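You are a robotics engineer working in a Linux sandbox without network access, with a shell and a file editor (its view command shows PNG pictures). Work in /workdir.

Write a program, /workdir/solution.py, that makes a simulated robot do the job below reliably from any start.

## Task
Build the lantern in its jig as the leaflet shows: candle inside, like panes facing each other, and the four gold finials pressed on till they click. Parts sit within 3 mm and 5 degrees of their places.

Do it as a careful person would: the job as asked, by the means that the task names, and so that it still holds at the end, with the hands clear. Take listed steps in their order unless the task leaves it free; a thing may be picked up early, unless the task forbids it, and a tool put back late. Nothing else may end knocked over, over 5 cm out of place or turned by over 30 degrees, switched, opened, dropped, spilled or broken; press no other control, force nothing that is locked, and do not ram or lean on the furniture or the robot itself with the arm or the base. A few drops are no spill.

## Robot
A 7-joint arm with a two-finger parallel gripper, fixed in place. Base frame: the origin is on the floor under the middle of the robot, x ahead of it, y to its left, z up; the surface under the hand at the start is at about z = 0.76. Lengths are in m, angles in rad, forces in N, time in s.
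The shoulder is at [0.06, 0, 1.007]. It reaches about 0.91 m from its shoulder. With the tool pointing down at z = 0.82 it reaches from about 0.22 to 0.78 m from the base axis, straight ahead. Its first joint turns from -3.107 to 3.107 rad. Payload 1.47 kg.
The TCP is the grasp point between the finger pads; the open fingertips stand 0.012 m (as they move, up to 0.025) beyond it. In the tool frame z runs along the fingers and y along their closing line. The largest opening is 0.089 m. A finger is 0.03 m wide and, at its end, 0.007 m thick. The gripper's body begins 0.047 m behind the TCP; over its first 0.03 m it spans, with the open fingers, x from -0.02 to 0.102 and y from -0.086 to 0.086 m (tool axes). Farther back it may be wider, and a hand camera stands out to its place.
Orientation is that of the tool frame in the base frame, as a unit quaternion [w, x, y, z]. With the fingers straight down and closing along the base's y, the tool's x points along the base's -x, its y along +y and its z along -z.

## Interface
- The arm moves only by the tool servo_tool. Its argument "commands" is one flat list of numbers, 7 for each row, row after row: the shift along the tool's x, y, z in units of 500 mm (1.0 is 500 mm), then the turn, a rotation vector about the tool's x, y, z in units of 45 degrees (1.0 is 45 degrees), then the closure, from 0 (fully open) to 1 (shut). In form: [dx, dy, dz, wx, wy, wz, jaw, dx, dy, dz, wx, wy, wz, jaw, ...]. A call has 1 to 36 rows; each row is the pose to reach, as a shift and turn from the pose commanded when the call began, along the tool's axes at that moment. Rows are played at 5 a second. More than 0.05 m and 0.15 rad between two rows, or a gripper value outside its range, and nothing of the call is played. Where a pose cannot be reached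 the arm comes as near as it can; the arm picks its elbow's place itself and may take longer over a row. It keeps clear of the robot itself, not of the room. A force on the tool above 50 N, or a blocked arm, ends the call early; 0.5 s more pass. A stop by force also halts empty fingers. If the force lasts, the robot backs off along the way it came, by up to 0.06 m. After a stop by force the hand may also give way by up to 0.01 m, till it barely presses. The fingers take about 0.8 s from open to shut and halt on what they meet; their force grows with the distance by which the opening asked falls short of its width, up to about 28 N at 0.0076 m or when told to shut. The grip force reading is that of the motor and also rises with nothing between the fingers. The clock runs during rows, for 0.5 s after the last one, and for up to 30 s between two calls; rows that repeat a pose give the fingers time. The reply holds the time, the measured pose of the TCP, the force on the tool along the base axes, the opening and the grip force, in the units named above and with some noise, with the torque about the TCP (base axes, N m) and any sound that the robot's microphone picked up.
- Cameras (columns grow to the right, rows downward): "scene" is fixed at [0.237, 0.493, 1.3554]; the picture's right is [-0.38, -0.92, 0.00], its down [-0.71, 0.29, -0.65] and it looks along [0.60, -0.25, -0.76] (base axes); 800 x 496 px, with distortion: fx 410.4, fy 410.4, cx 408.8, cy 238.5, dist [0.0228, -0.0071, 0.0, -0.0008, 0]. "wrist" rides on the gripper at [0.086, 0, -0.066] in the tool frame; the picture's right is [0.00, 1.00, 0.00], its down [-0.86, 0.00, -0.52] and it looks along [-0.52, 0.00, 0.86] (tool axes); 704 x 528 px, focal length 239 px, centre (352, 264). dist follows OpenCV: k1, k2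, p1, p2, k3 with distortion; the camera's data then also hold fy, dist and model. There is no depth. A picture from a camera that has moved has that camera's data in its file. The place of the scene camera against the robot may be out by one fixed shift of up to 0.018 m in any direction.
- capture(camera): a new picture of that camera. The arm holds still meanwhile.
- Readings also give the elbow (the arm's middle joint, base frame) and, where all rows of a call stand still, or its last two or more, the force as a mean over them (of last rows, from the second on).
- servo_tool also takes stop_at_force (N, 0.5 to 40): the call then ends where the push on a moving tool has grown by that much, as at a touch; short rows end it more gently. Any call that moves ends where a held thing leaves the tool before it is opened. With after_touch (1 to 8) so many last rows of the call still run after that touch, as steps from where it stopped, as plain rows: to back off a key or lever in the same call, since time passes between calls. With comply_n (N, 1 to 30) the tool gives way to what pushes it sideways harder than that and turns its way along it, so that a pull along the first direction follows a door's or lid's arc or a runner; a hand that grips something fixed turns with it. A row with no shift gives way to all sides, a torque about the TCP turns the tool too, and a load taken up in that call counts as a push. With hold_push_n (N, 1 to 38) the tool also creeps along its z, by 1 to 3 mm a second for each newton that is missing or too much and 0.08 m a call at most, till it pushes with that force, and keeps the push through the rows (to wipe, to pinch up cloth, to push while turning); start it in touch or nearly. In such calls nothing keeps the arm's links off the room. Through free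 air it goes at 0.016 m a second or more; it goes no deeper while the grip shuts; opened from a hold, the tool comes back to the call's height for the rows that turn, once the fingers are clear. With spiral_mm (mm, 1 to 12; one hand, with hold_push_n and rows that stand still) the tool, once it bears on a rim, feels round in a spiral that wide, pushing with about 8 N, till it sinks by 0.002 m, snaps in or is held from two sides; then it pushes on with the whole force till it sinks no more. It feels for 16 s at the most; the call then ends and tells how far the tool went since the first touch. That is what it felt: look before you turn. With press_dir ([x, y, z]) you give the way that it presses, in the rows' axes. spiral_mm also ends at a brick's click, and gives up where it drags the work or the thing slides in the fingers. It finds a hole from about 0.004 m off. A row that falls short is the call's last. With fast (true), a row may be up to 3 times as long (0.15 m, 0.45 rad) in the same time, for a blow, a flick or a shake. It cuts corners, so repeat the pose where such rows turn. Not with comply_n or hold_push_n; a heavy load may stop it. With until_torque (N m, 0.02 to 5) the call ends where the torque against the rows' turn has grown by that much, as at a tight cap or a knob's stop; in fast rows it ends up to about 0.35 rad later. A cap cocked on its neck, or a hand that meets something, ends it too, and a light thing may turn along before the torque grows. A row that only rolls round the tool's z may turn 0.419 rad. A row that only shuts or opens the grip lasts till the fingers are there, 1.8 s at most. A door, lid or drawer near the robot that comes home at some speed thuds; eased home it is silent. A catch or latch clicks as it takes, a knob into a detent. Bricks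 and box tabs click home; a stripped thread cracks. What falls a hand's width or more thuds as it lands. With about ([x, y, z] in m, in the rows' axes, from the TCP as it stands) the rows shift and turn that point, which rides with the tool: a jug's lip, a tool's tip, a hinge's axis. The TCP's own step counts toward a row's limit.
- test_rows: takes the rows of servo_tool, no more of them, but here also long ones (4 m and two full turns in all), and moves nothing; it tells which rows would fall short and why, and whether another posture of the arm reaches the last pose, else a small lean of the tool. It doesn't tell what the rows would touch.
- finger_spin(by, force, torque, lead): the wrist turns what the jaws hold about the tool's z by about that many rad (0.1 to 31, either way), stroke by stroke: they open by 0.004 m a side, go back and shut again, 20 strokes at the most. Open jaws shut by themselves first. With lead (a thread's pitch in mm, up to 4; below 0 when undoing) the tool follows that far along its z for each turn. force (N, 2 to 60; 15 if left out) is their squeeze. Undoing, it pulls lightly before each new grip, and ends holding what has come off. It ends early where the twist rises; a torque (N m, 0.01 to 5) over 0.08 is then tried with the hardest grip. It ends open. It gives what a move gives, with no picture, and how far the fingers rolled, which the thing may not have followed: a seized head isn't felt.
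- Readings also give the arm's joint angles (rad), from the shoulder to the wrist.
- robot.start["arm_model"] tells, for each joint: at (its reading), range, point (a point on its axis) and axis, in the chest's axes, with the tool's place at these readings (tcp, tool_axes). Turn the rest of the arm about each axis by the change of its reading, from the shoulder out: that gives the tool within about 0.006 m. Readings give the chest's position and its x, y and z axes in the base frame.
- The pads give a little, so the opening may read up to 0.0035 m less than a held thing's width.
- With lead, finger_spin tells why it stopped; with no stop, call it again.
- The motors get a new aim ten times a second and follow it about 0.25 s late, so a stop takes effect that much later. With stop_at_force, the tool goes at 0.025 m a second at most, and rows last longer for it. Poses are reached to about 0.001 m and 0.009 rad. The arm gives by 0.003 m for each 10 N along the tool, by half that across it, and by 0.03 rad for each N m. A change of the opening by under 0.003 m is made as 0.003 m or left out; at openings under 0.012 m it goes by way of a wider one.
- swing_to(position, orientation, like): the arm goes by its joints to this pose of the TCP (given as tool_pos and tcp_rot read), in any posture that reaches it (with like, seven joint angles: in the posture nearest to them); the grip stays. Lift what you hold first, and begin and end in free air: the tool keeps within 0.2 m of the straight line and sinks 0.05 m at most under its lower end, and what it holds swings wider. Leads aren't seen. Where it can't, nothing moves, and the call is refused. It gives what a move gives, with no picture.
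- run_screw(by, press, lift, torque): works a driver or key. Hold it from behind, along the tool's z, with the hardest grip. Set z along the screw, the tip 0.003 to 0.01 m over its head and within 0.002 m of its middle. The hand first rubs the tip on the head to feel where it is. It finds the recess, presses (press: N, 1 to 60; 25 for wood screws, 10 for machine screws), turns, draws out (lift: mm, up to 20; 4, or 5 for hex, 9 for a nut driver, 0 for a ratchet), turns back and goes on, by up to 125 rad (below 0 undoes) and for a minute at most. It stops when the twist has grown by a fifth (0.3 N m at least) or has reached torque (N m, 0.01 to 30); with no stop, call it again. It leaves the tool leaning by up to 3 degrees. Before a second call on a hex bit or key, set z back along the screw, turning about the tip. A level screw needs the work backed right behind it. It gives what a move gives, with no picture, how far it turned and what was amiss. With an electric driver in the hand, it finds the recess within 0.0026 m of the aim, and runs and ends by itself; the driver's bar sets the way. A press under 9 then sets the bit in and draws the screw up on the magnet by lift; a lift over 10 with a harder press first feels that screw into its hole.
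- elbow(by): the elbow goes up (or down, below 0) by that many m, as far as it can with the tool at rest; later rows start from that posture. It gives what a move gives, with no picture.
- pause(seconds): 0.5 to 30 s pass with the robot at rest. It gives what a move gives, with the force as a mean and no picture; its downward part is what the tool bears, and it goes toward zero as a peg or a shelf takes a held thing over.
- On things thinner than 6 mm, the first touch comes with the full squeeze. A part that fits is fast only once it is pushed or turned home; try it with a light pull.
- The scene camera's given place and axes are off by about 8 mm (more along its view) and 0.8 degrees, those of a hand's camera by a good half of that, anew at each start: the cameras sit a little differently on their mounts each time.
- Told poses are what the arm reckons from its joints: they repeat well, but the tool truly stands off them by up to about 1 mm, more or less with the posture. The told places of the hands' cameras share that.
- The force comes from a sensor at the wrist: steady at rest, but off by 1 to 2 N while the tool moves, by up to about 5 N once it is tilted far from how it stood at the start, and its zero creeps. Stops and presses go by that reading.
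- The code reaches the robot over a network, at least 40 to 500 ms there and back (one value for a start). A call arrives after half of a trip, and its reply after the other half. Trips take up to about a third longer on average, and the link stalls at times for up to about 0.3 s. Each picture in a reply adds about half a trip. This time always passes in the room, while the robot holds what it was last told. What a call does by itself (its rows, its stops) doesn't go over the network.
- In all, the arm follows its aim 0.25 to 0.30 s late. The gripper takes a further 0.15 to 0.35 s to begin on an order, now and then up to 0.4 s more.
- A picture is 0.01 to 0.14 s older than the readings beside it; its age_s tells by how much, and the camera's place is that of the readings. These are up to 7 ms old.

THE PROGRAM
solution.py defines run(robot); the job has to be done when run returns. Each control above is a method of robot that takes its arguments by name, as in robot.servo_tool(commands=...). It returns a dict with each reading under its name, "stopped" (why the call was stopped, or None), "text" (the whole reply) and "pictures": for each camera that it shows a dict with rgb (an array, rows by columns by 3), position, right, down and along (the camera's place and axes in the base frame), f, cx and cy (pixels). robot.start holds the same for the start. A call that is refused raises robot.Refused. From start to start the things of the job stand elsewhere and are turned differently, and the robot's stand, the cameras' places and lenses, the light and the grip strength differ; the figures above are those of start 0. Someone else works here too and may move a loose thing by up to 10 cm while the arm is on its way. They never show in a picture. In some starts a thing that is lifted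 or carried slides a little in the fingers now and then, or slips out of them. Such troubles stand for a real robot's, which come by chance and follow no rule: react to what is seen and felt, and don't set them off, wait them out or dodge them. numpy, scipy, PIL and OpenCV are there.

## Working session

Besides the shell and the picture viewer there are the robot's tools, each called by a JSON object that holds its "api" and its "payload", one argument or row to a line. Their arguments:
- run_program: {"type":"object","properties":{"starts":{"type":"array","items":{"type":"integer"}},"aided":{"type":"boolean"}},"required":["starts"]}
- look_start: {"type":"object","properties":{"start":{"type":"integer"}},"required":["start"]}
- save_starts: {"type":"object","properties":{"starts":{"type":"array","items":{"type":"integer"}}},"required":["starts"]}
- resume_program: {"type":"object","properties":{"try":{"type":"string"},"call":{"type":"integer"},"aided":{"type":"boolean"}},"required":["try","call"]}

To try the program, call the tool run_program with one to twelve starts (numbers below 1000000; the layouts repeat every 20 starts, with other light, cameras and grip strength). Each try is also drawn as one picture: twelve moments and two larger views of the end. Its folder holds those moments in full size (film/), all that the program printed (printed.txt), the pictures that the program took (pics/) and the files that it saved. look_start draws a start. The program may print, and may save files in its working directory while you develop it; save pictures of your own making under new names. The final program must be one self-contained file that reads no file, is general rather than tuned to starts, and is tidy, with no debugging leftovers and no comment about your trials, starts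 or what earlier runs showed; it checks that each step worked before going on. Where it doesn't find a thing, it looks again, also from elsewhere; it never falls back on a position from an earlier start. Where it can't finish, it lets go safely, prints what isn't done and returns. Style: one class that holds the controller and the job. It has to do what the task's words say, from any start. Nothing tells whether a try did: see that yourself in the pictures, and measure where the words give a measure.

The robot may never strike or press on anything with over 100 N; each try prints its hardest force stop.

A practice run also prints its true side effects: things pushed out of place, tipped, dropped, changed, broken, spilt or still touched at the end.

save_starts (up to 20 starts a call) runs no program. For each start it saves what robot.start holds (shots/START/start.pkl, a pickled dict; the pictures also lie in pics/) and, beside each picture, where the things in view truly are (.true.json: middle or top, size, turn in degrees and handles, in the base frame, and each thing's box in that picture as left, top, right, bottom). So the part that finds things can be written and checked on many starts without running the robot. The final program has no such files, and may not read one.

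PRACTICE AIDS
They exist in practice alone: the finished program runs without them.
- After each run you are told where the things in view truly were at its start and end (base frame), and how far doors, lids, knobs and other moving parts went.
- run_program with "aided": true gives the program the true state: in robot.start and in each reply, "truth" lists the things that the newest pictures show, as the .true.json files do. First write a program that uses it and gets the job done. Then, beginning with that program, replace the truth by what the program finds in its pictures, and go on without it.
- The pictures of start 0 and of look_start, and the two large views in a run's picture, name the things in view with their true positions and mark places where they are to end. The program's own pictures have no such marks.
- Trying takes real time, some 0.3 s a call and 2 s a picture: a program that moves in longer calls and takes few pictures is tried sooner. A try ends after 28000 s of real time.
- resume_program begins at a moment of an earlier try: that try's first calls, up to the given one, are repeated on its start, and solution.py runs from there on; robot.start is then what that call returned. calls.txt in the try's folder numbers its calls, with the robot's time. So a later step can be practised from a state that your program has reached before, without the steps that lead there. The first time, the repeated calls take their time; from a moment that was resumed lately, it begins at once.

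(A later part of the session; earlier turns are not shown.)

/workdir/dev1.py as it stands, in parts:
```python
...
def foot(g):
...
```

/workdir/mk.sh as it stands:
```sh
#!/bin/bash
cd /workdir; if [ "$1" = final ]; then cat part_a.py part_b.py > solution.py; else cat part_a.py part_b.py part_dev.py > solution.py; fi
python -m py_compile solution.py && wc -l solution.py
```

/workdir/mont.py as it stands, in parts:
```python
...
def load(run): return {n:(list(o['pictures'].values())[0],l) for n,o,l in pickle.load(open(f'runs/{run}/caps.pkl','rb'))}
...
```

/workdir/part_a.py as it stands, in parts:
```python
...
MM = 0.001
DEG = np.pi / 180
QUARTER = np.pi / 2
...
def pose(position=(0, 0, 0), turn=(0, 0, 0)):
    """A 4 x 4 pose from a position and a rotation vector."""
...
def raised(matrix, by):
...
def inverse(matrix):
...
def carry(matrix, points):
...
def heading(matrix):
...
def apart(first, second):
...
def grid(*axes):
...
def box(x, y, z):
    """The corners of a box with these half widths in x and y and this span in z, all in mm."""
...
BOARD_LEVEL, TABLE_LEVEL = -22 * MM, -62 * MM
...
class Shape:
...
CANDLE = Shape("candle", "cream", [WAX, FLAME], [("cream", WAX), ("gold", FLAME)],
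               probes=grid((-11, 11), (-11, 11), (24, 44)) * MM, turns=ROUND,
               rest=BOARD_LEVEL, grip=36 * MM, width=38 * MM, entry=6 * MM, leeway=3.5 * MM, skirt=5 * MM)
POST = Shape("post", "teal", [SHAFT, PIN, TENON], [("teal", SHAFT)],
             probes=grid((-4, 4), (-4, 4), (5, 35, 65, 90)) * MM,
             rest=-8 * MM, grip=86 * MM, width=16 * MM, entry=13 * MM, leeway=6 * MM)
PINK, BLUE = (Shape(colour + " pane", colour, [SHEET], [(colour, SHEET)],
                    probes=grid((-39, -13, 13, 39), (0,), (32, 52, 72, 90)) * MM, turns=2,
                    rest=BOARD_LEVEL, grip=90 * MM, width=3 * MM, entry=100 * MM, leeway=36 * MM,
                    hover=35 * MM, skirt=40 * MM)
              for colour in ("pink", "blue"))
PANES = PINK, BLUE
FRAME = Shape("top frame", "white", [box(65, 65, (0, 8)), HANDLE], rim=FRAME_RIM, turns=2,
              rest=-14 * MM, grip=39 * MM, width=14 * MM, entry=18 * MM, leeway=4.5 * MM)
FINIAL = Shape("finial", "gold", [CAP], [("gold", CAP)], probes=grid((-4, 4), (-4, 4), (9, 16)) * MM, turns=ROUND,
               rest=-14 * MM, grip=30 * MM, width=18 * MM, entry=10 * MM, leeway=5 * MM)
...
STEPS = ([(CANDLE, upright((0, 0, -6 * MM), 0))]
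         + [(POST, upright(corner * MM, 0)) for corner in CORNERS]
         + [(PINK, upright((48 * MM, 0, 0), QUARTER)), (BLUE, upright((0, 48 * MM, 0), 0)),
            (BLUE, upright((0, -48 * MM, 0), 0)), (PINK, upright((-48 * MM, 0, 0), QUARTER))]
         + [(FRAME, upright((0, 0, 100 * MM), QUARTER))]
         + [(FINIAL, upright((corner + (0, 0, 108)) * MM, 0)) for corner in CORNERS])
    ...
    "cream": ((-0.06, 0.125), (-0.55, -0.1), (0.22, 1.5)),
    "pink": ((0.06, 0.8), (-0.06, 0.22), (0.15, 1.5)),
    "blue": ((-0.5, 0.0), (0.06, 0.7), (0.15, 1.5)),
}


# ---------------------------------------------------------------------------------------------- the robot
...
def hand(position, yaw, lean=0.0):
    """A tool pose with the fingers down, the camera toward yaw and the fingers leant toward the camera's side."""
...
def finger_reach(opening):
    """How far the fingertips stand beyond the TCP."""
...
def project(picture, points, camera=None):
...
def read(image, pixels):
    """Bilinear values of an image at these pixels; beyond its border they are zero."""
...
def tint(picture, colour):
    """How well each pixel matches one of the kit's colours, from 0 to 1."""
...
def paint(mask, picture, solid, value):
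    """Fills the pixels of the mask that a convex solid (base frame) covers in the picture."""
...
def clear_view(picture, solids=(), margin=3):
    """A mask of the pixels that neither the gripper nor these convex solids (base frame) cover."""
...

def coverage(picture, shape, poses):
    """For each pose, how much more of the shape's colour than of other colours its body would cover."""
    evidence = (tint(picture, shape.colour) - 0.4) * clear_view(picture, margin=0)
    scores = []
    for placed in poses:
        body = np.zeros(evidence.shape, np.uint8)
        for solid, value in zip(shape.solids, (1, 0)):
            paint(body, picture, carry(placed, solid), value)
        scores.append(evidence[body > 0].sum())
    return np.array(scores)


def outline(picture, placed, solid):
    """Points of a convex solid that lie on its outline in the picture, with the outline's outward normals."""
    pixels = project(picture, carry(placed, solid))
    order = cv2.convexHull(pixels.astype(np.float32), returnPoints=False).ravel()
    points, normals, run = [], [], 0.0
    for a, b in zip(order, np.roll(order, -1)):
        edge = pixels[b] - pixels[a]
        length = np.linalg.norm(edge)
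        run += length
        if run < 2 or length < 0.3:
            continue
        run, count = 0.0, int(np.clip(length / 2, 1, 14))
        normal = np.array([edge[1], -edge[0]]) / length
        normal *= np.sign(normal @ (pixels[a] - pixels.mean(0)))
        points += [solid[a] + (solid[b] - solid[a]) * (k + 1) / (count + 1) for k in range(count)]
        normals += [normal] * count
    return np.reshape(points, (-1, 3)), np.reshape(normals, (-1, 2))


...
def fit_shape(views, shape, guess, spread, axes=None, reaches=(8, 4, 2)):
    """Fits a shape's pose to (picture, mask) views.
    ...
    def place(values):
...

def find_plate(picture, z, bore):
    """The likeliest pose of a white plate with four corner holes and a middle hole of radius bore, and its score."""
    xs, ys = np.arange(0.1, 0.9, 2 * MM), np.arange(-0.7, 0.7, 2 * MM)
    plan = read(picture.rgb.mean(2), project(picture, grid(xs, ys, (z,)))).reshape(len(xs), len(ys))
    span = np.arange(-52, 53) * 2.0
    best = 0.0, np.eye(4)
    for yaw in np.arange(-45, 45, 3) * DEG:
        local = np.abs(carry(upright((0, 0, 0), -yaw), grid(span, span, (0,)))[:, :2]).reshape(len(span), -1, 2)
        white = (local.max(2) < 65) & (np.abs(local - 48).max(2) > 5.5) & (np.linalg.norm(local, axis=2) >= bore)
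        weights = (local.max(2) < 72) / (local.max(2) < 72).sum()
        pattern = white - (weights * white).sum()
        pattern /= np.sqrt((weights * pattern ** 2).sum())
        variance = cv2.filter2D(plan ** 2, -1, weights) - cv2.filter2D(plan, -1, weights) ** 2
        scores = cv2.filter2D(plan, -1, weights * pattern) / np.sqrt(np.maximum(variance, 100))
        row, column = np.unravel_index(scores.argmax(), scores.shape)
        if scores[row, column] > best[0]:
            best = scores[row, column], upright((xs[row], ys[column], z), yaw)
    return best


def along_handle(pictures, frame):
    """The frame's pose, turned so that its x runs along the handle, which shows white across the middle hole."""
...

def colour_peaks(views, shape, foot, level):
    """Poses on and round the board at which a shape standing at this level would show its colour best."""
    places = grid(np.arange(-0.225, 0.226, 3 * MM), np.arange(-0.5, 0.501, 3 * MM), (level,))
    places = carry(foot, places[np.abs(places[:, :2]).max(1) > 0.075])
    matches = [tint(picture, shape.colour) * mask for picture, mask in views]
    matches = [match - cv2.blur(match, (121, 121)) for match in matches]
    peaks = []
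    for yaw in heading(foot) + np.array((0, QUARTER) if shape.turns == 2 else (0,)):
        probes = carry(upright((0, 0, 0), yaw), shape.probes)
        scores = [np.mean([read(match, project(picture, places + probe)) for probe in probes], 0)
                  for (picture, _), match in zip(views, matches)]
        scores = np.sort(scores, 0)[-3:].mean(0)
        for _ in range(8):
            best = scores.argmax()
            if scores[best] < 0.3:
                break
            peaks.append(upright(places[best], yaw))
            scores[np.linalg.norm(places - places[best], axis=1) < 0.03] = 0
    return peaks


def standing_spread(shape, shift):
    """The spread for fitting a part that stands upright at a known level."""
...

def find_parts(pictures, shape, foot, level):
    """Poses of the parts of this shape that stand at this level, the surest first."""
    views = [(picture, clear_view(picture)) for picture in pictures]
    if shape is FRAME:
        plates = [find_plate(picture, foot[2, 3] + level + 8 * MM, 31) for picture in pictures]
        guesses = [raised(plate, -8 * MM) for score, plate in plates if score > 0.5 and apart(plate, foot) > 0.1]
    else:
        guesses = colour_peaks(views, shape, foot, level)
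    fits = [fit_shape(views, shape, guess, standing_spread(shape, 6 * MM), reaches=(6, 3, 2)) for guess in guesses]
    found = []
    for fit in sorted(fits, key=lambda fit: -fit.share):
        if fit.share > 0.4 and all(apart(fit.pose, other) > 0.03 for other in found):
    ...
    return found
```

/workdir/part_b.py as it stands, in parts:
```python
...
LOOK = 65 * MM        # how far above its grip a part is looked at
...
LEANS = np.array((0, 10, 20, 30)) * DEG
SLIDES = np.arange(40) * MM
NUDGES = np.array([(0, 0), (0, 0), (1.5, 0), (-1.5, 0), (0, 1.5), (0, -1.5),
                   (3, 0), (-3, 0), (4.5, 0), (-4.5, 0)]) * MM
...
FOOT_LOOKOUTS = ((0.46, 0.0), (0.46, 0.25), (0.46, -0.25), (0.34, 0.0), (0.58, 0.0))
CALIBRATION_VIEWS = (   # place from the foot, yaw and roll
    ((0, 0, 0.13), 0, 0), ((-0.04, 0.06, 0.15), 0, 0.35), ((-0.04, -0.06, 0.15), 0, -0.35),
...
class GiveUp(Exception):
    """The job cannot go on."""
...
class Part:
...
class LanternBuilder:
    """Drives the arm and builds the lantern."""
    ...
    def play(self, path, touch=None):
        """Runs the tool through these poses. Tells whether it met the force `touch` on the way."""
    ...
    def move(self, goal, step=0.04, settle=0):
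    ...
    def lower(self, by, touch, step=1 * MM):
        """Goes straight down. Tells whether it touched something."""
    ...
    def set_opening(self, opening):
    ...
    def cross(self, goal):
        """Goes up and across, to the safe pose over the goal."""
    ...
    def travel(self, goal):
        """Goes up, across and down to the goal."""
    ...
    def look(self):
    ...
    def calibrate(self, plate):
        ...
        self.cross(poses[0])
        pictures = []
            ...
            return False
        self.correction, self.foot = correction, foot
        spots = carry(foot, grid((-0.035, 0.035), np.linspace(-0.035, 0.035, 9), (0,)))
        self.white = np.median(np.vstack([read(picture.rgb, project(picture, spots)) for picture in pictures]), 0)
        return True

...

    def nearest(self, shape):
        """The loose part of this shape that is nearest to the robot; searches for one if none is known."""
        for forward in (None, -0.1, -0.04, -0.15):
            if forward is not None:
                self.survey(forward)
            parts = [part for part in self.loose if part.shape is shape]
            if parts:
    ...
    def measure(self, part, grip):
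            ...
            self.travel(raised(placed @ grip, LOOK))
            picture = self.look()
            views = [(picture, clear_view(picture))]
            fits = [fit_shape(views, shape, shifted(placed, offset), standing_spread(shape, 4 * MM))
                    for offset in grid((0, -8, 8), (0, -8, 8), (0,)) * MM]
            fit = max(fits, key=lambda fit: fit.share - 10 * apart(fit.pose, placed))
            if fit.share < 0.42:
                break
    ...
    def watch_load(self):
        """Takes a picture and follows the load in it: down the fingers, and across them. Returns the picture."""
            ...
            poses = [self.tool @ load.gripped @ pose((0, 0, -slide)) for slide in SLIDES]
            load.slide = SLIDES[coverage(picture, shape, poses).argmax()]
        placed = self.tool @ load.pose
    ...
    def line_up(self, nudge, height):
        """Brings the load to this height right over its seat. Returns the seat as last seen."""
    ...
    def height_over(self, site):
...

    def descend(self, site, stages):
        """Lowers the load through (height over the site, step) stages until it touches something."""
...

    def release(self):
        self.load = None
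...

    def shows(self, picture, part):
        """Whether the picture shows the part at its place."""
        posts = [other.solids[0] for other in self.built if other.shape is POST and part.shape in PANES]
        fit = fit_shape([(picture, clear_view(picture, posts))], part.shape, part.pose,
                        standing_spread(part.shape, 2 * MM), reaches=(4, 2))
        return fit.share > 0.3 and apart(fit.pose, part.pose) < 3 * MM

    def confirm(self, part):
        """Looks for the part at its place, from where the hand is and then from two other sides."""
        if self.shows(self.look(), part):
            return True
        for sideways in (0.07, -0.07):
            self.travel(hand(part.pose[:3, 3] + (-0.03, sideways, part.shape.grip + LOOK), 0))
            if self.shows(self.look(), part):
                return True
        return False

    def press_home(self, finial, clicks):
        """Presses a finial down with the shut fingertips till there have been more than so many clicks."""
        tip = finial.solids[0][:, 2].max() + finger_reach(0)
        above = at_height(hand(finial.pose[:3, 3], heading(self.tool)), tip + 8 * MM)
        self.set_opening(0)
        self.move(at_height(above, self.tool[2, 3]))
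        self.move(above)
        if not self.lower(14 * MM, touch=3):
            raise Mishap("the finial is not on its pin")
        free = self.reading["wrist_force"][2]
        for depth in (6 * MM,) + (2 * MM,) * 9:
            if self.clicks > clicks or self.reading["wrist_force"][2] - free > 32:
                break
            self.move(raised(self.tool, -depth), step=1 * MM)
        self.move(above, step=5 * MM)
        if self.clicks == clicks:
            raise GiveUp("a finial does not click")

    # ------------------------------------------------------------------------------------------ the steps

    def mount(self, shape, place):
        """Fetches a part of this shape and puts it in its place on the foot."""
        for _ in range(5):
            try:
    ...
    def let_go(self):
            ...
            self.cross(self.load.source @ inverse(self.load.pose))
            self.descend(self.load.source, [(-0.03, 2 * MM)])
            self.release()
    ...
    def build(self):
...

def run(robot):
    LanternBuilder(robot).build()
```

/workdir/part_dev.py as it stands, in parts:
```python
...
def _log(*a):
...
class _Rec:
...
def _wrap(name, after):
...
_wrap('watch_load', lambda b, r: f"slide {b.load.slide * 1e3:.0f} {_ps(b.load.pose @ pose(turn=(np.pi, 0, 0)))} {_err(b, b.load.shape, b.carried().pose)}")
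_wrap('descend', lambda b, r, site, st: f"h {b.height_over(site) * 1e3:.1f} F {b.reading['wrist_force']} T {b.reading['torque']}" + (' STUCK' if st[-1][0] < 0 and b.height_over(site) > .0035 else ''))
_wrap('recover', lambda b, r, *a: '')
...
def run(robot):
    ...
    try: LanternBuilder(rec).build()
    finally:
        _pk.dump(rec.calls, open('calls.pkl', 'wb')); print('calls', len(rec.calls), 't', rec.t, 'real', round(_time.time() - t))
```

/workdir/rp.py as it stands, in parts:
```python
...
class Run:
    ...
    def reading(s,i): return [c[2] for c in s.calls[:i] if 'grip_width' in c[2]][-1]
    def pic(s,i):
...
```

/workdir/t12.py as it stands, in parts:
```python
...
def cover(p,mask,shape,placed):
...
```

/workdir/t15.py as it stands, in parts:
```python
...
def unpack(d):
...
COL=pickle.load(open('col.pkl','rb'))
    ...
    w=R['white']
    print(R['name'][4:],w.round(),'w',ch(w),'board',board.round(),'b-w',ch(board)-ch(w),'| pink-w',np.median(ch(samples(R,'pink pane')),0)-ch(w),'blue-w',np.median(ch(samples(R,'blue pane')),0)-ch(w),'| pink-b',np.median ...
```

View /workdir/v/fh.png

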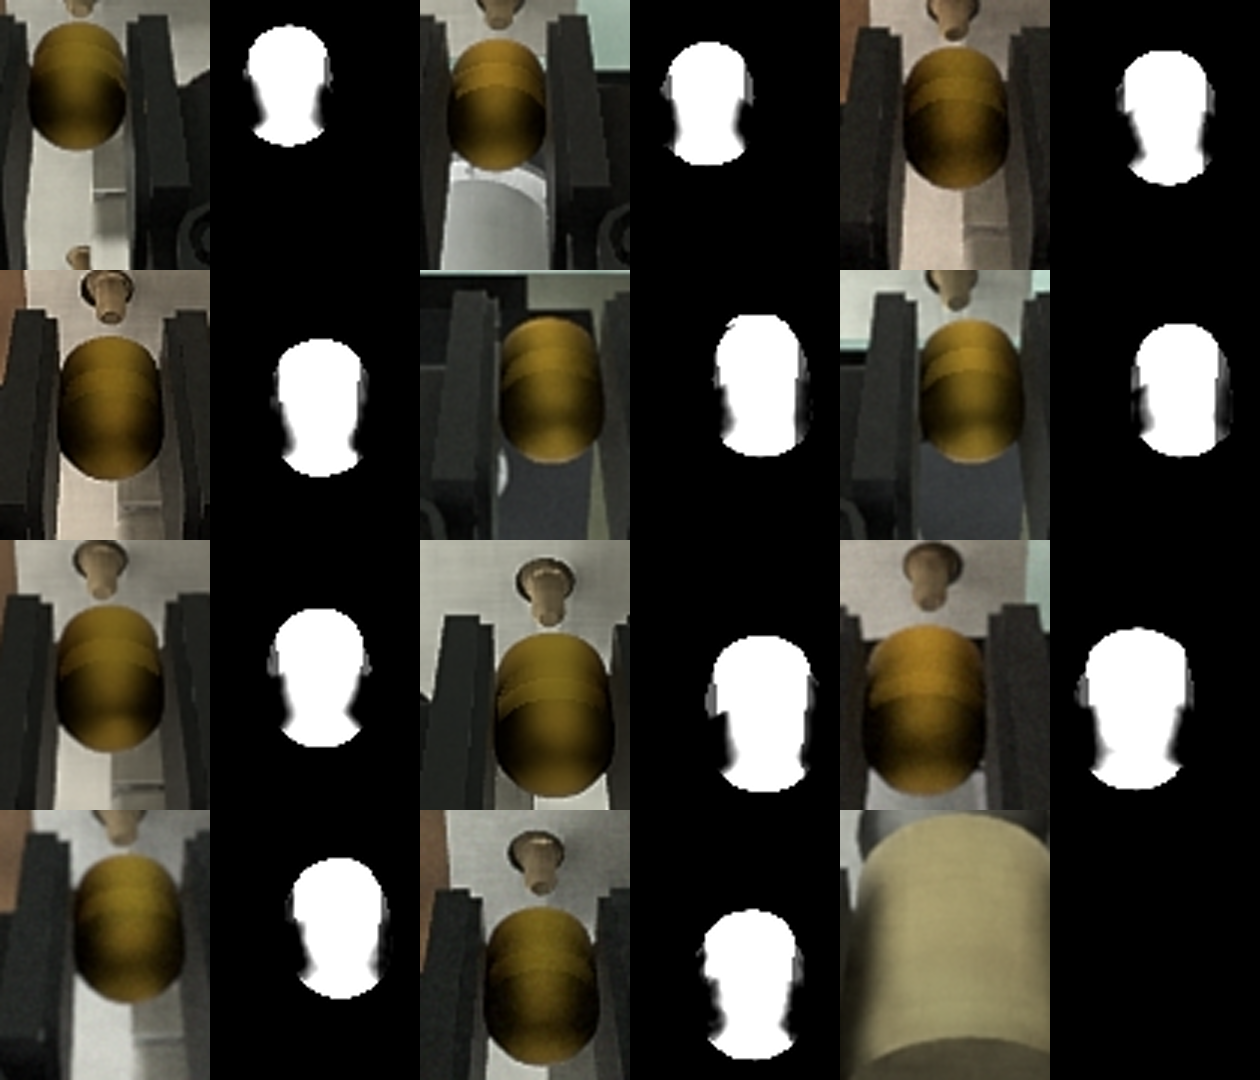

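```bash
cd /workdir && python - <<'E'
s=open('part_a.py').read()
old=s[s.index("def coverage(picture"):s.index("def outline(picture")]
new='''def coverage(views, shape, poses):
    """For each pose, how much more of the shape's colour than of other colours its body would cover."""
    scores = np.zeros(len(poses))
    for picture, mask in views:
        evidence = (tint(picture, shape.colour) - 0.4) * mask
        for index, placed in enumerate(poses):
            body = np.zeros(mask.shape, np.uint8)
            for solid, value in zip(shape.solids, (1, 0)):
                paint(body, picture, carry(placed, solid), value)
            scores[index] += cv2.mean(evidence, body)[0] * cv2.countNonZero(body)
    return scores


def climb(views, shape, guess, strides, pivot=(0, 0, 0)):
    """The pose of best coverage near the guess; strides are the first steps along and about the shape's axes."""
    moves = np.array([sign * move for move in np.diag(strides) if move.any() for sign in (1, -1)])
    placed = guess
    for scale in (1, 0.5, 0.25):
        steps = [np.eye(4)] + [pose(pivot) @ pose(move[:3], move[3:]) @ inverse(pose(pivot)) for move in scale * moves]
        for _ in range(12):
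            best = coverage(views, shape, [placed @ step for step in steps]).argmax()
            placed = placed @ steps[best]
            if best == 0:
                break
    return placed


'''
s=s.replace(old,new)
old=s[s.index("def find_parts(pictures"):]
new='''def fit_standing(views, shape, guess):
    """Fits a part that stands upright near the guess: first by its colour, then by its outline."""
    if shape is not FRAME:
        guess = climb(views, shape, guess, (8 * MM, 8 * MM, 0, 0, 0, 0))
    return fit_shape(views, shape, guess, standing_spread(shape, 5 * MM))


def find_parts(views, shape, foot):
    """Poses of the parts of this shape that stand waiting, the surest first."""
    pictures = [picture for picture, _ in views]
    if shape is FRAME:
        plates = [find_plate(picture, foot[2, 3] + shape.rest + 8 * MM, 31) for picture in pictures]
        guesses = [raised(plate, -8 * MM) for score, plate in plates if score > 0.5 and apart(plate, foot) > 0.1]
    else:
        guesses = colour_peaks(views, shape, foot, shape.rest)
    found = []
    for fit in sorted((fit_standing(views, shape, guess) for guess in guesses), key=lambda fit: -fit.share):
        if fit.share > 0.4 and all(apart(fit.pose, other) > 0.03 for other in found):
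            found.append(along_handle(pictures, fit.pose) if shape is FRAME else fit.pose)
    return found
'''
s=s.replace(old,new)
open('part_a.py','w').write(s)
E
cat > t16.py <<'E'
from t15 import *
import time,sys,part_a
BOARD=np.array([.555,.455,.372])
def white(R,force=False):
    ps=[unpack(d) for d in R['cal']]
    spots=carry(R['foot'],grid(np.linspace(-.08,.08,17),(-.095,.095),(-.022,)))
    board=np.median(np.vstack([read(p.rgb,project(p,spots))[read(clear_view(p),project(p,spots))>.5] for p in ps]),0)
    return (board/BOARD if R['white'].max()>245 or force else R['white']), board
if __name__=='__main__':
  print(np.mean([white(R)[1]/R['white'] for R in COL[:-2]],0)*1000,np.std([white(R)[1]/R['white'] for R in COL[:-2]],0)*1000)
  for R in COL[int(sys.argv[1]):]:
    w,_=white(R); ps=[unpack(d) for d in R['sur']]
    for p in ps: p.white=w
    views=[(p,clear_view(p)) for p in ps]; line=R['name'][4:]; t=time.time()
    for k in (CANDLE,POST,PINK,BLUE,FINIAL):
        T=[P for n,P in R['truth'] if n==k.name]
        gs=colour_peaks(views,k,R['foot'],k.rest); fs=[fit_standing(views,k,g) for g in gs]
        good=[max([f for f in fs if apart(f.pose,P)<.02] or [None],key=lambda f:f.share if f else 0) for P in T]
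        false=[f.share for f in fs if min(apart(f.pose,P) for P in T)>=.02]
        line+=f" | {k.name[:4]} "+("MISS" if None in good else f"{max(apart(f.pose,P) for f,P in zip(good,T))*1e3:.1f} s{min(f.share for f in good):.2f}")+f" f{max(false+[0]):.2f}"
    print(line,f'{time.time()-t:.1f}s')
E
python t16.py 0
```

```text
[543.73 445.44 368.52] [9.57 9.02 8.5 ]
start10 | cand 0.6 s0.95 f0.12 | post 0.9 s0.72 f0.00 | pink 1.6 s0.66 f0.00 | blue 0.6 s0.93 f0.00 | fini 0.7 s0.80 f0.23 1.8s
start21 | cand 0.5 s0.90 f0.08 | post 1.3 s0.66 f0.00 | pink 0.7 s0.89 f0.00 | blue 0.7 s0.89 f0.04 | fini 1.0 s0.72 f0.09 1.9s
start22 | cand 0.3 s0.86 f0.10 | post 11.4 s0.51 f0.00 | pink 1.0 s0.97 f0.00 | blue MISS f0.00 | fini 1.6 s0.78 f0.00 1.7s
start23 | cand 0.5 s0.88 f0.06 | post 0.9 s0.48 f0.00 | pink 0.5 s0.87 f0.00 | blue 0.5 s0.88 f0.04 | fini 0.8 s0.53 f0.09 1.9s
start24 | cand 0.8 s0.88 f0.06 | post 1.1 s0.60 f0.00 | pink 0.7 s0.80 f0.00 | blue 0.2 s0.89 f0.00 | fini 0.8 s0.76 f0.00 1.8s
start25 | cand 0.4 s0.82 f0.09 | post 0.7 s0.54 f0.00 | pink 2.7 s0.69 f0.00 | blue 0.3 s0.85 f0.00 | fini 0.8 s0.59 f0.09 2.0s
start26 | cand 1.4 s0.88 f0.15 | post 1.7 s0.68 f0.00 | pink 0.8 s0.61 f0.00 | blue 0.9 s0.91 f0.00 | fini 1.4 s0.67 f0.04 2.2s
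start33 | cand 1.2 s0.87 f0.09 | post 1.7 s0.64 f0.00 | pink 0.6 s0.92 f0.00 | blue 0.9 s0.90 f0.00 | fini 1.2 s0.67 f0.28 2.0s
start22 | cand 0.7 s0.89 f0.14 | post 0.9 s0.65 f0.00 | pink 2.6 s0.66 f0.00 | blue 0.9 s0.91 f0.00 | fini 1.1 s0.76 f0.00 2.0s
start27 | cand 0.6 s0.87 f0.10 | post 1.0 s0.68 f0.00 | pink 2.7 s0.73 f0.00 | blue 0.4 s0.89 f0.01 | fini 1.0 s0.72 f0.07 2.1s
start28 | cand 2.3 s0.72 f0.08 | post 2.4 s0.57 f0.00 | pink 1.2 s0.69 f0.00 | blue 1.6 s0.57 f0.00 | fini 4.4 s0.51 f0.08 2.1s
start29 | cand 0.6 s0.86 f0.05 | post 1.2 s0.59 f0.00 | pink 0.7 s0.83 f0.00 | blue 0.6 s0.88 f0.00 | fini 0.6 s0.76 f0.00 2.1s
start31 | cand 0.6 s0.85 f0.14 | post 1.2 s0.60 f0.00 | pink 0.6 s0.89 f0.00 | blue 0.4 s0.86 f0.00 | fini 0.7 s0.73 f0.11 2.1s
start32 | cand 0.4 s0.85 f0.08 | post 0.9 s0.63 f0.00 | pink 0.4 s0.90 f0.00 | blue 0.6 s0.89 f0.00 | fini 0.7 s0.67 f0.17 2.1s
start34 | cand 0.7 s0.83 f0.06 | post 1.1 s0.65 f0.00 | pink 1.4 s0.60 f0.00 | blue 0.8 s0.88 f0.00 | fini 1.3 s0.79 f0.09 2.1s
start35 | cand 1.2 s0.90 f0.05 | post 1.2 s0.65 f0.00 | pink 2.1 s0.61 f0.00 | blue 0.6 s0.90 f0.00 | fini 1.5 s0.63 f0.00 1.9s
start36 | cand 0.9 s0.88 f0.11 | post 1.5 s0.60 f0.00 | pink 2.2 s0.70 f0.00 | blue 1.0 s0.87 f0.00 | fini 1.2 s0.70 f0.06 2.3s
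start37 | cand 1.2 s0.90 f0.21 | post 1.4 s0.68 f0.00 | pink 0.9 s0.89 f0.00 | blue 0.8 s0.90 f0.08 | fini 0.9 s0.70 f0.00 2.5s
start38 | cand 0.2 s0.88 f0.08 | post 1.6 s0.56 f0.00 | pink 1.1 s0.77 f0.00 | blue 1.0 s0.89 f0.00 | fini 1.6 s0.60 f0.00 2.2s
start39 | cand 1.3 s0.88 f0.13 | post 1.7 s0.61 f0.00 | pink 1.1 s0.76 f0.00 | blue 1.2 s0.90 f0.00 | fini 1.3 s0.67 f0.00 2.0s
start40 | cand 1.1 s0.91 f0.10 | post 1.0 s0.68 f0.00 | pink 0.9 s0.92 f0.00 | blue 1.1 s0.94 f0.15 | fini 1.9 s0.81 f0.00 2.1s
start41 | cand 0.9 s0.89 f0.06 | post 1.1 s0.61 f0.00 | pink 3.0 s0.71 f0.00 | blue 0.6 s0.89 f0.05 | fini 0.9 s0.66 f0.00 2.1s
start42 | cand 0.5 s0.89 f0.13 | post 1.0 s0.47 f0.00 | pink 0.6 s0.70 f0.00 | blue 0.8 s0.88 f0.00 | fini 0.8 s0.56 f0.00 2.3s
start43 | cand 0.4 s0.88 f0.05 | post 0.7 s0.59 f0.00 | pink 7.5 s0.73 f0.00 | blue 0.9 s0.93 f0.00 | fini 1.3 s0.74 f0.00 1.9s
start44 | cand 0.5 s0.86 f0.09 | post 1.0 s0.60 f0.00 | pink 0.2 s0.88 f0.00 | blue 0.4 s0.89 f0.00 | fini 1.9 s0.67 f0.00 2.0s
start45 | cand 0.6 s0.91 f0.10 | post 0.9 s0.63 f0.00 | pink 2.6 s0.65 f0.00 | blue 0.3 s0.93 f0.00 | fini 1.1 s0.80 f0.00 1.9s
start46 | cand 0.6 s0.90 f0.12 | post 1.0 s0.69 f0.00 | pink 0.5 s0.90 f0.00 | blue 0.3 s0.93 f0.00 | fini 0.8 s0.67 f0.25 2.0s
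start47 | cand 0.5 s0.87 f0.15 | post 1.0 s0.66 f0.00 | pink 0.7 s0.84 f0.00 | blue 0.5 s0.96 f0.24 | fini 1.4 s0.79 f0.14 2.2s
start48 | cand 0.8 s0.89 f0.06 | post 1.3 s0.54 f0.00 | pink 1.2 s0.83 f0.00 | blue 1.3 s0.89 f0.00 | fini 1.2 s0.69 f0.05 2.0s
start49 | cand 1.1 s0.88 f0.06 | post 1.0 s0.63 f0.00 | pink 0.9 s0.88 f0.00 | blue 1.0 s0.88 f0.00 | fini 1.4 s0.78 f0.00 1.9s
start50 | cand 0.1 s0.84 f0.04 | post 0.9 s0.61 f0.00 | pink 6.0 s0.47 f0.00 | blue 0.3 s0.81 f0.00 | fini 0.7 s0.72 f0.05 2.0s
start51 | cand 0.7 s0.64 f0.08 | post 1.4 s0.63 f0.00 | pink 2.0 s0.67 f0.00 | blue 0.9 s0.89 f0.08 | fini 1.1 s0.77 f0.20 2.0s
```

```bash
cd /workdir && cat > t17.py <<'E'
from t16 import *
H={k:np.zeros((200,200)) for k in('face','edge','board')}
def add(k,v):
    c=np.stack([np.log(v[:,0]/v[:,1]),np.log(v[:,2]/v[:,1])],1); H[k]+=np.histogram2d(c[:,1],c[:,0],200,[[-.35,.25],[-.1,.5]])[0]
for R in COL[3:]:
    w,_=white(R)
    for d in R['sur'][2:]:
        p=unpack(d); rgb=(cv2.GaussianBlur(p.rgb,(0,0),.6)+2)/w
        b=np.zeros(rgb.shape[:2],np.uint8); paint(b,p,carry(R['foot'],grid((-.1,.1),(-.36,-.1),(-.022,))),1)
        f=b*0; e=b*0; o=b*0
        for k,P in R['truth']:
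            for s in SH[k].solids: paint(o,p,carry(P,s),1)
            if k=='pink pane': paint(f,p,carry(P,box(43,1.5,(25,94))),1); paint(e,p,carry(P,box(43,.6,(96,96))),1)
        add('board',rgb[(b>0)&(cv2.dilate(o,np.ones((7,7)))==0)]); add('face',rgb[cv2.erode(f,np.ones((5,5)))>0]); add('edge',rgb[e>0])
im=np.dstack([np.log1p(H[k])/np.log1p(H[k].max()) for k in('board','edge','face')]); im=cv2.resize((im*255).astype(np.uint8),(800,800),interpolation=0)
for x in(0,.1,.2,.3): X=int((x+.1)/.6*800); cv2.line(im,(X,0),(X,800),(90,90,90)); cv2.putText(im,f'rg{x}',(X,15),0,.5,(255,255,255))
for y in(-.2,-.1,0,.1): Y=int((y+.35)/.6*800); cv2.line(im,(0,Y),(800,Y),(90,90,90)); cv2.putText(im,f'bg{y}',(0,Y),0,.5,(255,255,255))
cv2.imwrite('v/hist.png',im[:,:,::-1])
E
python t17.py
```

```text
(no output)
```

View /workdir/v/hist.png

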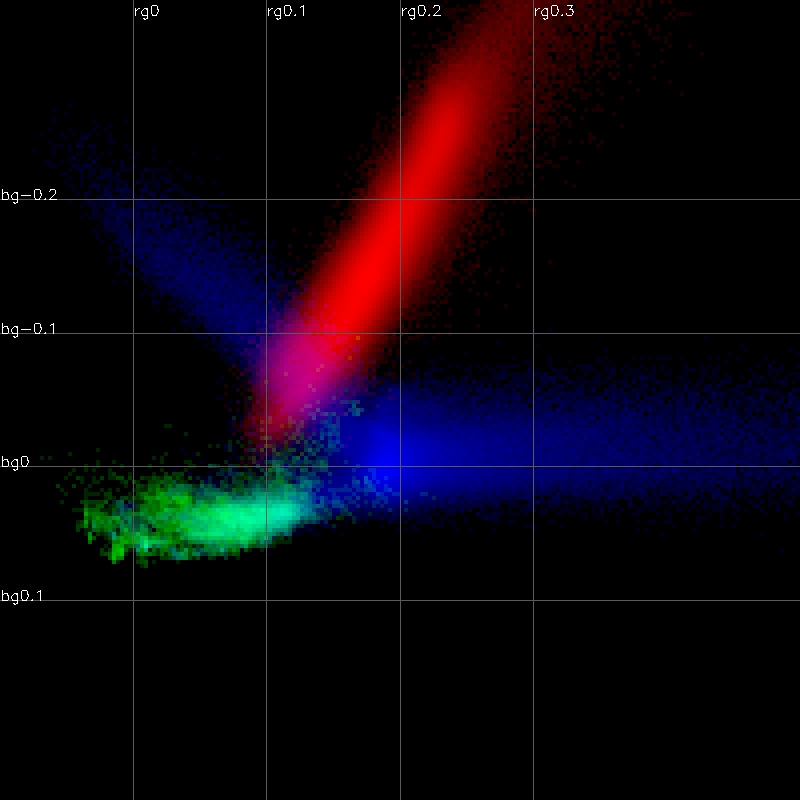

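```bash
cd /workdir && sed -i 's/"pink": ((0.06, 0.8), (-0.06, 0.22)/"pink": ((0.04, 0.8), (-0.035, 0.22)/' part_a.py && sed -i 's/BOARD=np.array(\[.555,.455,.372\])/BOARD=np.array([.544,.445,.369])/' t16.py && python t16.py 3 | awk -F'|' '{print $1,$4,$5}' | paste - - 
```

```text
[543.73 445.44 368.52] [9.57 9.02 8.5 ]  	start23   pink 0.5 s0.84 f0.00   blue 0.5 s0.88 f0.04 
start24   pink 0.6 s0.86 f0.00   blue 0.2 s0.89 f0.00 	start25   pink 0.1 s0.71 f0.00   blue 0.3 s0.85 f0.00 
start26   pink 0.9 s0.66 f0.00   blue 0.9 s0.91 f0.00 	start33   pink 0.7 s0.87 f0.00   blue 0.9 s0.90 f0.00 
start22   pink 0.6 s0.87 f0.00   blue 0.9 s0.91 f0.00 	start27   pink 2.7 s0.73 f0.00   blue 0.4 s0.89 f0.01 
start28   pink 1.1 s0.66 f0.00   blue 1.6 s0.57 f0.00 	start29   pink 0.8 s0.83 f0.00   blue 0.6 s0.88 f0.00 
start31   pink 0.6 s0.88 f0.00   blue 0.4 s0.86 f0.00 	start32   pink 0.4 s0.87 f0.00   blue 0.6 s0.89 f0.00 
start34   pink 0.6 s0.80 f0.00   blue 0.8 s0.88 f0.00 	start35   pink 0.8 s0.86 f0.00   blue 0.6 s0.90 f0.00 
start36   pink 1.0 s0.85 f0.00   blue 1.0 s0.87 f0.00 	start37   pink 0.9 s0.89 f0.00   blue 0.8 s0.90 f0.08 
start38   pink 1.0 s0.80 f0.00   blue 1.0 s0.89 f0.00 	start39   pink 1.1 s0.88 f0.00   blue 1.2 s0.90 f0.00 
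start40   pink 1.0 s0.90 f0.00   blue 1.1 s0.94 f0.15 	start41   pink 0.6 s0.79 f0.00   blue 0.6 s0.89 f0.05 
start42   pink 0.7 s0.73 f0.00   blue 0.8 s0.88 f0.00 	start43   pink MISS f0.00   blue 0.9 s0.93 f0.00 
start44   pink 0.2 s0.86 f0.00   blue 0.4 s0.89 f0.00 	start45   pink 2.6 s0.67 f0.00   blue 0.3 s0.93 f0.00 
start46   pink 0.5 s0.85 f0.00   blue 0.3 s0.93 f0.00 	start47   pink 0.6 s0.85 f0.00   blue 0.5 s0.96 f0.24 
start48   pink 1.3 s0.89 f0.00   blue 1.3 s0.89 f0.00 	start49   pink 0.8 s0.82 f0.00   blue 1.0 s0.88 f0.00 
start50   pink 7.0 s0.48 f0.00   blue 0.3 s0.86 f0.00 	start51   pink 2.0 s0.56 f0.00   blue 1.0 s0.91 f0.09 
```

```bash
cd /workdir && python - <<'E'
s=open('part_a.py').read()
s=s.replace('''    "blue": ((-0.5, 0.0), (0.06, 0.7), (0.15, 1.5)),
}
''','''    "blue": ((-0.5, 0.0), (0.06, 0.7), (0.15, 1.5)),
}
BOARD_COLOUR = np.array((0.544, 0.445, 0.369))
''')
s=s.replace('''def find_plate(picture, z, bore):''','''def measure_white(pictures, foot):
    """The foot's colour; where the pictures are too bright to show it, it is reckoned from the board's."""
    def median(points):
        return np.median(np.vstack([read(picture.rgb, project(picture, carry(foot, points))) for picture in pictures]), 0)

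    white = median(grid((-0.035, 0.035), np.linspace(-0.035, 0.035, 9), (0,)))
    board = median(grid(np.linspace(-0.08, 0.08, 17), (-0.095, 0.095), (BOARD_LEVEL,)))
    return white if white.max() < 245 else board / BOARD_COLOUR


def find_plate(picture, z, bore):''')
s=s.replace("def colour_peaks(views, shape, foot, level):\n    \"\"\"Poses on and round the board at which a shape standing at this level would show its colour best.\"\"\"","def colour_peaks(views, shape, foot):\n    \"\"\"Poses on and round the board at which a waiting part of this shape would show its colour best.\"\"\"")
s=s.replace("np.arange(-0.5, 0.501, 3 * MM), (level,))","np.arange(-0.5, 0.501, 3 * MM), (shape.rest,))")
s=s.replace("colour_peaks(views, shape, foot, shape.rest)","colour_peaks(views, shape, foot)")
open('part_a.py','w').write(s)

s=open('part_b.py').read()
def rep(a,b):
    global s
    assert s.count(a)==1,(s.count(a),a); s=s.replace(a,b)
def between(a,b,new):
    global s
    i=s.index(a); j=s.index(b,i); s=s[:i]+new+s[j:]
rep("SLIDES = np.arange(40) * MM","SLIDES = np.arange(-10, 40) * MM\nJIGGLE = np.array((1, 2, 1, 0, -1, -2, -1, 0)) * MM")
rep("CALIBRATION_VIEWS = (","SURVEY_VIEWS = ((-0.16, 0.36), (-0.08, 0.24), (-0.12, 0.12), (-0.12, -0.12), (-0.08, -0.24), (-0.16, -0.36))\nCALIBRATION_VIEWS = (")
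between("        self.correction, self.foot = correction, foot\n","    def nearest(self, shape):",'''        self.correction, self.foot, self.white = correction, foot, measure_white(pictures, foot)
        return True

    def view(self, picture, hiding):
        """The picture with a mask of what neither the gripper nor these parts cover."""
        return picture, clear_view(picture, [solid for part in hiding for solid in part.solids])

    def survey(self, shift):
        """Looks along the board and lists the waiting parts that are needed and not yet known."""
        views = []
        for forward, sideways in SURVEY_VIEWS:
            self.travel(hand(carry(self.foot, (forward + shift, sideways, 0.24)), heading(self.foot), 20 * DEG))
            views.append(self.view(self.look(), self.built))
        for shape, needed in Counter(shape for shape, _ in self.steps_left).items():
            known = [part.pose for part in self.loose if part.shape is shape]
            if len(known) < needed:
                found = [Part(shape, placed) for placed in find_parts(views, shape, self.foot)
                         if all(apart(placed, other) > 0.03 for other in known)]
                self.loose += found[:needed - len(known)]

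''')
rep("""        for forward in (None, -0.1, -0.04, -0.15):
            if forward is not None:
                self.survey(forward)
""","""        for shift in (None, 0, 0.05, 0.1):
            if shift is not None:
                self.survey(shift)
""")
between("            picture = self.look()\n            views = [(picture, clear_view(picture))]\n            fits","            if fit.share < 0.42:",'''            fit = fit_standing([self.view(self.look(), [])], shape, placed)
''')
rep("load.slide = SLIDES[coverage(picture, shape, poses).argmax()]","load.slide = SLIDES[coverage([(picture, clear_view(picture, margin=0))], shape, poses).argmax()]")
between("    def descend(self, site, stages):","    def release(self):",'''    def descend(self, site, height, step):
        """Lowers the load to this height over the site. Tells whether it touched something on the way."""
        left = self.height_over(site) - height
        return left > 1 * MM and self.lower(left, touch=5, step=step)

    def feed_pane(self, site):
        """Jiggles a pane into its grooves and feeds it down to where it can slide home by itself."""
        if not self.descend(site, self.load.shape.entry - 12 * MM, 1 * MM):
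            self.play([self.tool @ pose((0, aside, 0)) for aside in JIGGLE])
            self.descend(site, 25 * MM, 3 * MM)

    def insert(self):
        """Lowers the load into its seat by touch, trying again a little aside where it is held up."""
        shape, seat = self.load.shape, self.load.seat
        hover = shape.entry + shape.hover
        self.cross(raised(seat, hover) @ inverse(self.load.pose))
        self.move(self.tool, settle=1)
        self.watch_load()
        self.descend(seat, hover, 4 * MM)
        for nudge in NUDGES:
            self.move(raised(self.tool, hover - self.height_over(seat)), step=0.01, settle=1)
            site = self.line_up(nudge, hover)
            if shape in PANES:
                self.feed_pane(site)
            else:
                self.descend(site, -10 * MM, 1 * MM)
            if self.height_over(site) > shape.leeway:
                self.watch_load()
            if self.height_over(site) <= shape.leeway:
                return Part(shape, site)
        raise GiveUp(f"the {shape.name} does not go into its place")

''')
between("    def shows(self, picture, part):","    def press_home(",'''    def shows(self, picture, part):
        """Whether the picture shows the part at its place."""
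        shape = part.shape
        posts = [other for other in self.built if other.shape is POST and shape in PANES]
        fit = fit_shape([self.view(picture, posts)], shape, part.pose, standing_spread(shape, 2 * MM), reaches=(5, 2))
        error = inverse(part.pose) @ fit.pose
        return fit.share > 0.3 and np.linalg.norm(error[:3, 3]) < 3.5 * MM and abs(heading(error)) < 4 * DEG

    def overlook(self):
        """A picture from right above the middle of the lantern."""
        self.travel(hand(carry(self.foot, (-0.06, 0, 0.175)), heading(self.foot), 20 * DEG))
        return self.look()

    def stand_posts(self, pane):
        """Sets upright the posts that a pane has wedged aside. Returns a picture that shows them so."""
        posts = [part for part in self.built if part.shape is POST]
        panes = [part for part in self.built if part.shape in PANES] + [pane]
        for _ in range(4):
            view = self.view(self.overlook(), panes)
            leans = [climb([view], POST, post.pose, (0, 0, 0, 2 * DEG, 2 * DEG, 0))[:2, 2] for post in posts]
            leaning = [(post, lean) for post, lean in zip(posts, leans) if np.linalg.norm(lean) > 2.2 * DEG]
            if not leaning:
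                return view[0]
            for post, lean in leaning:
                self.centre_pin(post, lean)
        raise GiveUp("a post does not stand upright")

    def centre_pin(self, post, lean):
        """Brings a post upright by closing the fingers, along its lean, round the place where its pin belongs."""
        yaw = np.arctan2(lean[1], lean[0]) % np.pi - QUARTER
        self.opening = 0.04
        self.travel(hand(carry(post.pose, (0, 0, 0.124 + finger_reach(0))), yaw))
        if not self.lower(0.02, touch=5, step=2 * MM):
            self.set_opening(0.012)
            self.set_opening(0.04)

    def confirm(self, part):
        """Looks for the part at its place, if need be from two more sides."""
        if self.shows(self.stand_posts(part) if part.shape in PANES else self.look(), part):
            return True
        for sideways in (0.07, -0.07):
            self.travel(hand(part.pose[:3, 3] + (-0.03, sideways, part.shape.grip + LOOK), 0))
            if self.shows(self.look(), part):
                return True
        return False

''')
rep("self.descend(self.load.source, [(-0.03, 2 * MM)])","self.descend(self.load.source, -0.03, 2 * MM)")
open('part_b.py','w').write(s)

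s=open('part_dev.py').read()
rep("""_wrap('descend', lambda b, r, site, st: f"h {b.height_over(site) * 1e3:.1f} F {b.reading['wrist_force']} T {b.reading['torque']}" + (' STUCK' if st[-1][0] < 0 and b.height_over(site) > .0035 else ''))""",
"""_wrap('descend', lambda b, r, site, h, st: f"h {b.height_over(site) * 1e3:.1f} F {b.reading['wrist_force']} T {b.reading['torque']}" + (' STUCK' if r and b.height_over(site) > .0035 else ''))
_wrap('centre_pin', lambda b, r, p, l: f'LEAN {l / DEG}')
_cl = climb
def climb(views, shape, guess, strides, *a):
    r = _cl(views, shape, guess, strides, *a)
    if shape is POST and not strides[0]: _log(f'      lean {r[:2, 2] / DEG}')
    return r
_wrap('stand_posts', lambda b, r, *a: 'true tilts ' + str([t['tilt'] for t in (b.robot.truth or []) if 'post' in t['name']]))""")
between("def run(robot):","    finally:","""def run(robot):
    rec = _Rec(robot); t = _time.time()
    try: _main(LanternBuilder(rec))
""")
open('part_dev.py','w').write(s)
open('part_main.py','w').write("def _main(b): b.build()\n")
open('mk.sh','w').write('''#!/bin/bash
cd /workdir; if [ "$1" = final ]; then cat part_a.py part_b.py > solution.py; else cat part_a.py part_b.py part_dev.py ${1:-part_main.py} > solution.py; fi
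python -m py_compile solution.py && wc -l solution.py
''')
E
sed -i 's/colour_peaks(views,k,R\[.foot.\],k.rest)/colour_peaks(views,k,R["foot"])/' t16.py
cat > mkres.py <<'E'
"""mkres.py run nbuilt [extra code]: dev main that restores the state of a recorded run"""
from rp import *
r=Run(sys.argv[1]); n=int(sys.argv[2]); code=sys.argv[3] if len(sys.argv)>3 else ''
w=measure_white([r.pic(i) for i in r.caps[1:8]],r.foot)
open('part_res.py','w').write(f'''
def _main(b):
    b.correction=np.array({r.c.tolist()}); b.foot=np.array({r.foot.tolist()}); b.white=np.array({w.tolist()})
    b.opening=b.reading['grip_width']; b.find_foot=lambda: None
    b.built=[Part(s,b.foot@p) for s,p in STEPS[:{n}]]; b.steps_left=list(STEPS[{n}:])
    {code}
    b.build()
''')
E
python mkres.py 013_start42 7 "p=Part(BLUE,b.foot@STEPS[7][1]); _log(b.confirm(p)); b.built.append(p); b.steps_left.pop(0)" && ./mk.sh part_res.py; grep -n "22[0-4] " runs/013_start42/calls.txt | head
```

```text
1105 solution.py
220:220 470.4 s servo_tool
221:221 472.6 s servo_tool
222:222 474.2 s servo_tool
223:223 474.5 s capture
224:224 476.3 s servo_tool
```

{"api": "resume_program", "payload": {
  "try": "013_start42",
  "call": 222,
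  "aided": true
}}

```text
start 42: the program crashed; ended at 663 s after 84 calls; force stops 0; side effects: none; picture: runs/014_start42/film.png
truly, at the start (base frame, m): battery candle middle [0.395, 0.095, 0.832], turned -90.0 degrees; grooved post middle [0.435, 0.285, 0.866], turned -90.0 degrees; grooved post middle [0.435, 0.215, 0.866], turned -90.0 degrees; grooved post middle [0.51, 0.285, 0.866], turned -90.0 degrees; grooved post middle [0.51, 0.215, 0.866], turned -90.0 degrees; pink lantern pane middle [0.55, -0.255, 0.848], turned -90.0 degrees; blue lantern pane middle [0.55, -0.375, 0.848], turned -90.0 degrees; blue lantern pane middle [0.49, -0.255, 0.848], turned -90.0 degrees; pink lantern pane middle [0.49, -0.375, 0.848], turned -90.0 degrees; lantern top frame middle [0.515, 0.095, 0.83], turned -90.0 degrees; gilt finial middle [0.42, -0.22, 0.818], turned -90.0 degrees; gilt finial middle [0.42, -0.282, 0.818], turned -90.0 degrees; gilt finial middle [0.42, -0.344, 0.818], turned -90.0 degrees; gilt finial middle [0.42, -0.406, 0.818], turned -90.0 degrees; lantern foot middle [0.47, -0.08, 0.811], turned -90.0 degrees; lantern work board middle [0.47, -0.08, 0.792], turned -90.0 degrees
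truly, at the end (base frame, m): battery candle middle [0.47, -0.08, 0.848], turned -90.0 degrees; grooved post middle [0.523, -0.126, 0.876], turned -90.0 degrees; grooved post middle [0.522, -0.031, 0.875], turned -180.0 degrees; grooved post middle [0.417, -0.129, 0.876], turned -90.0 degrees; grooved post middle [0.422, -0.032, 0.874], turned 0.0 degrees; pink lantern pane middle [0.522, -0.078, 0.87], turned 91.0 degrees; blue lantern pane middle [0.47, -0.128, 0.874], turned -178.0 degrees; blue lantern pane middle [0.47, -0.031, 0.87], turned 0.0 degrees; pink lantern pane middle [0.49, -0.375, 0.848], turned -90.0 degrees; lantern top frame middle [0.515, 0.095, 0.83], turned -90.0 degrees; gilt finial middle [0.42, -0.22, 0.818], turned -90.0 degrees; gilt finial middle [0.42, -0.282, 0.818], turned -90.0 degrees; gilt finial middle [0.42, -0.344, 0.818], turned -90.0 degrees; gilt finial middle [0.42, -0.406, 0.818], turned -90.0 degrees; lantern foot middle [0.47, -0.08, 0.811], turned -90.0 degrees; lantern work board middle [0.47, -0.08, 0.792], turned -90.0 degrees
truly, parts that move: drying box door turns from 0 (shut) to 110 (open) degrees: 0 at the start, 0 to 0 on the way, 0 at the end; drying box knob turns from -35 (shut) to 35 (open) degrees: -35 at the start, -35 to -35 on the way, -35 at the end
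calls 84 t 662.6 real 265
Traceback (most recent call last):
  File "solution.py", line 1096, in run
    try: _main(LanternBuilder(rec))
         ~~~~~^^^^^^^^^^^^^^^^^^^^^
  File "solution.py", line 1104, in _main
    p=Part(BLUE,b.foot@STEPS[7][1]); _log(b.confirm(p)); b.built.append(p); b.steps_left.pop(0)
                                          ~~~~~~~~~^^^
  File "solution.py", line 949, in confirm
    if self.shows(self.stand_posts(part) if part.shape in PANES else self.look(), part):
                  ~~~~~~~~~~~~~~~~^^^^^^
  File "solution.py", line 1072, in g
    r = f(b, *a, **k)
  File "solution.py", line 936, in stand_posts
    raise GiveUp("a post does not stand upright")
<run_path>.GiveUp: a post does not stand upright
```

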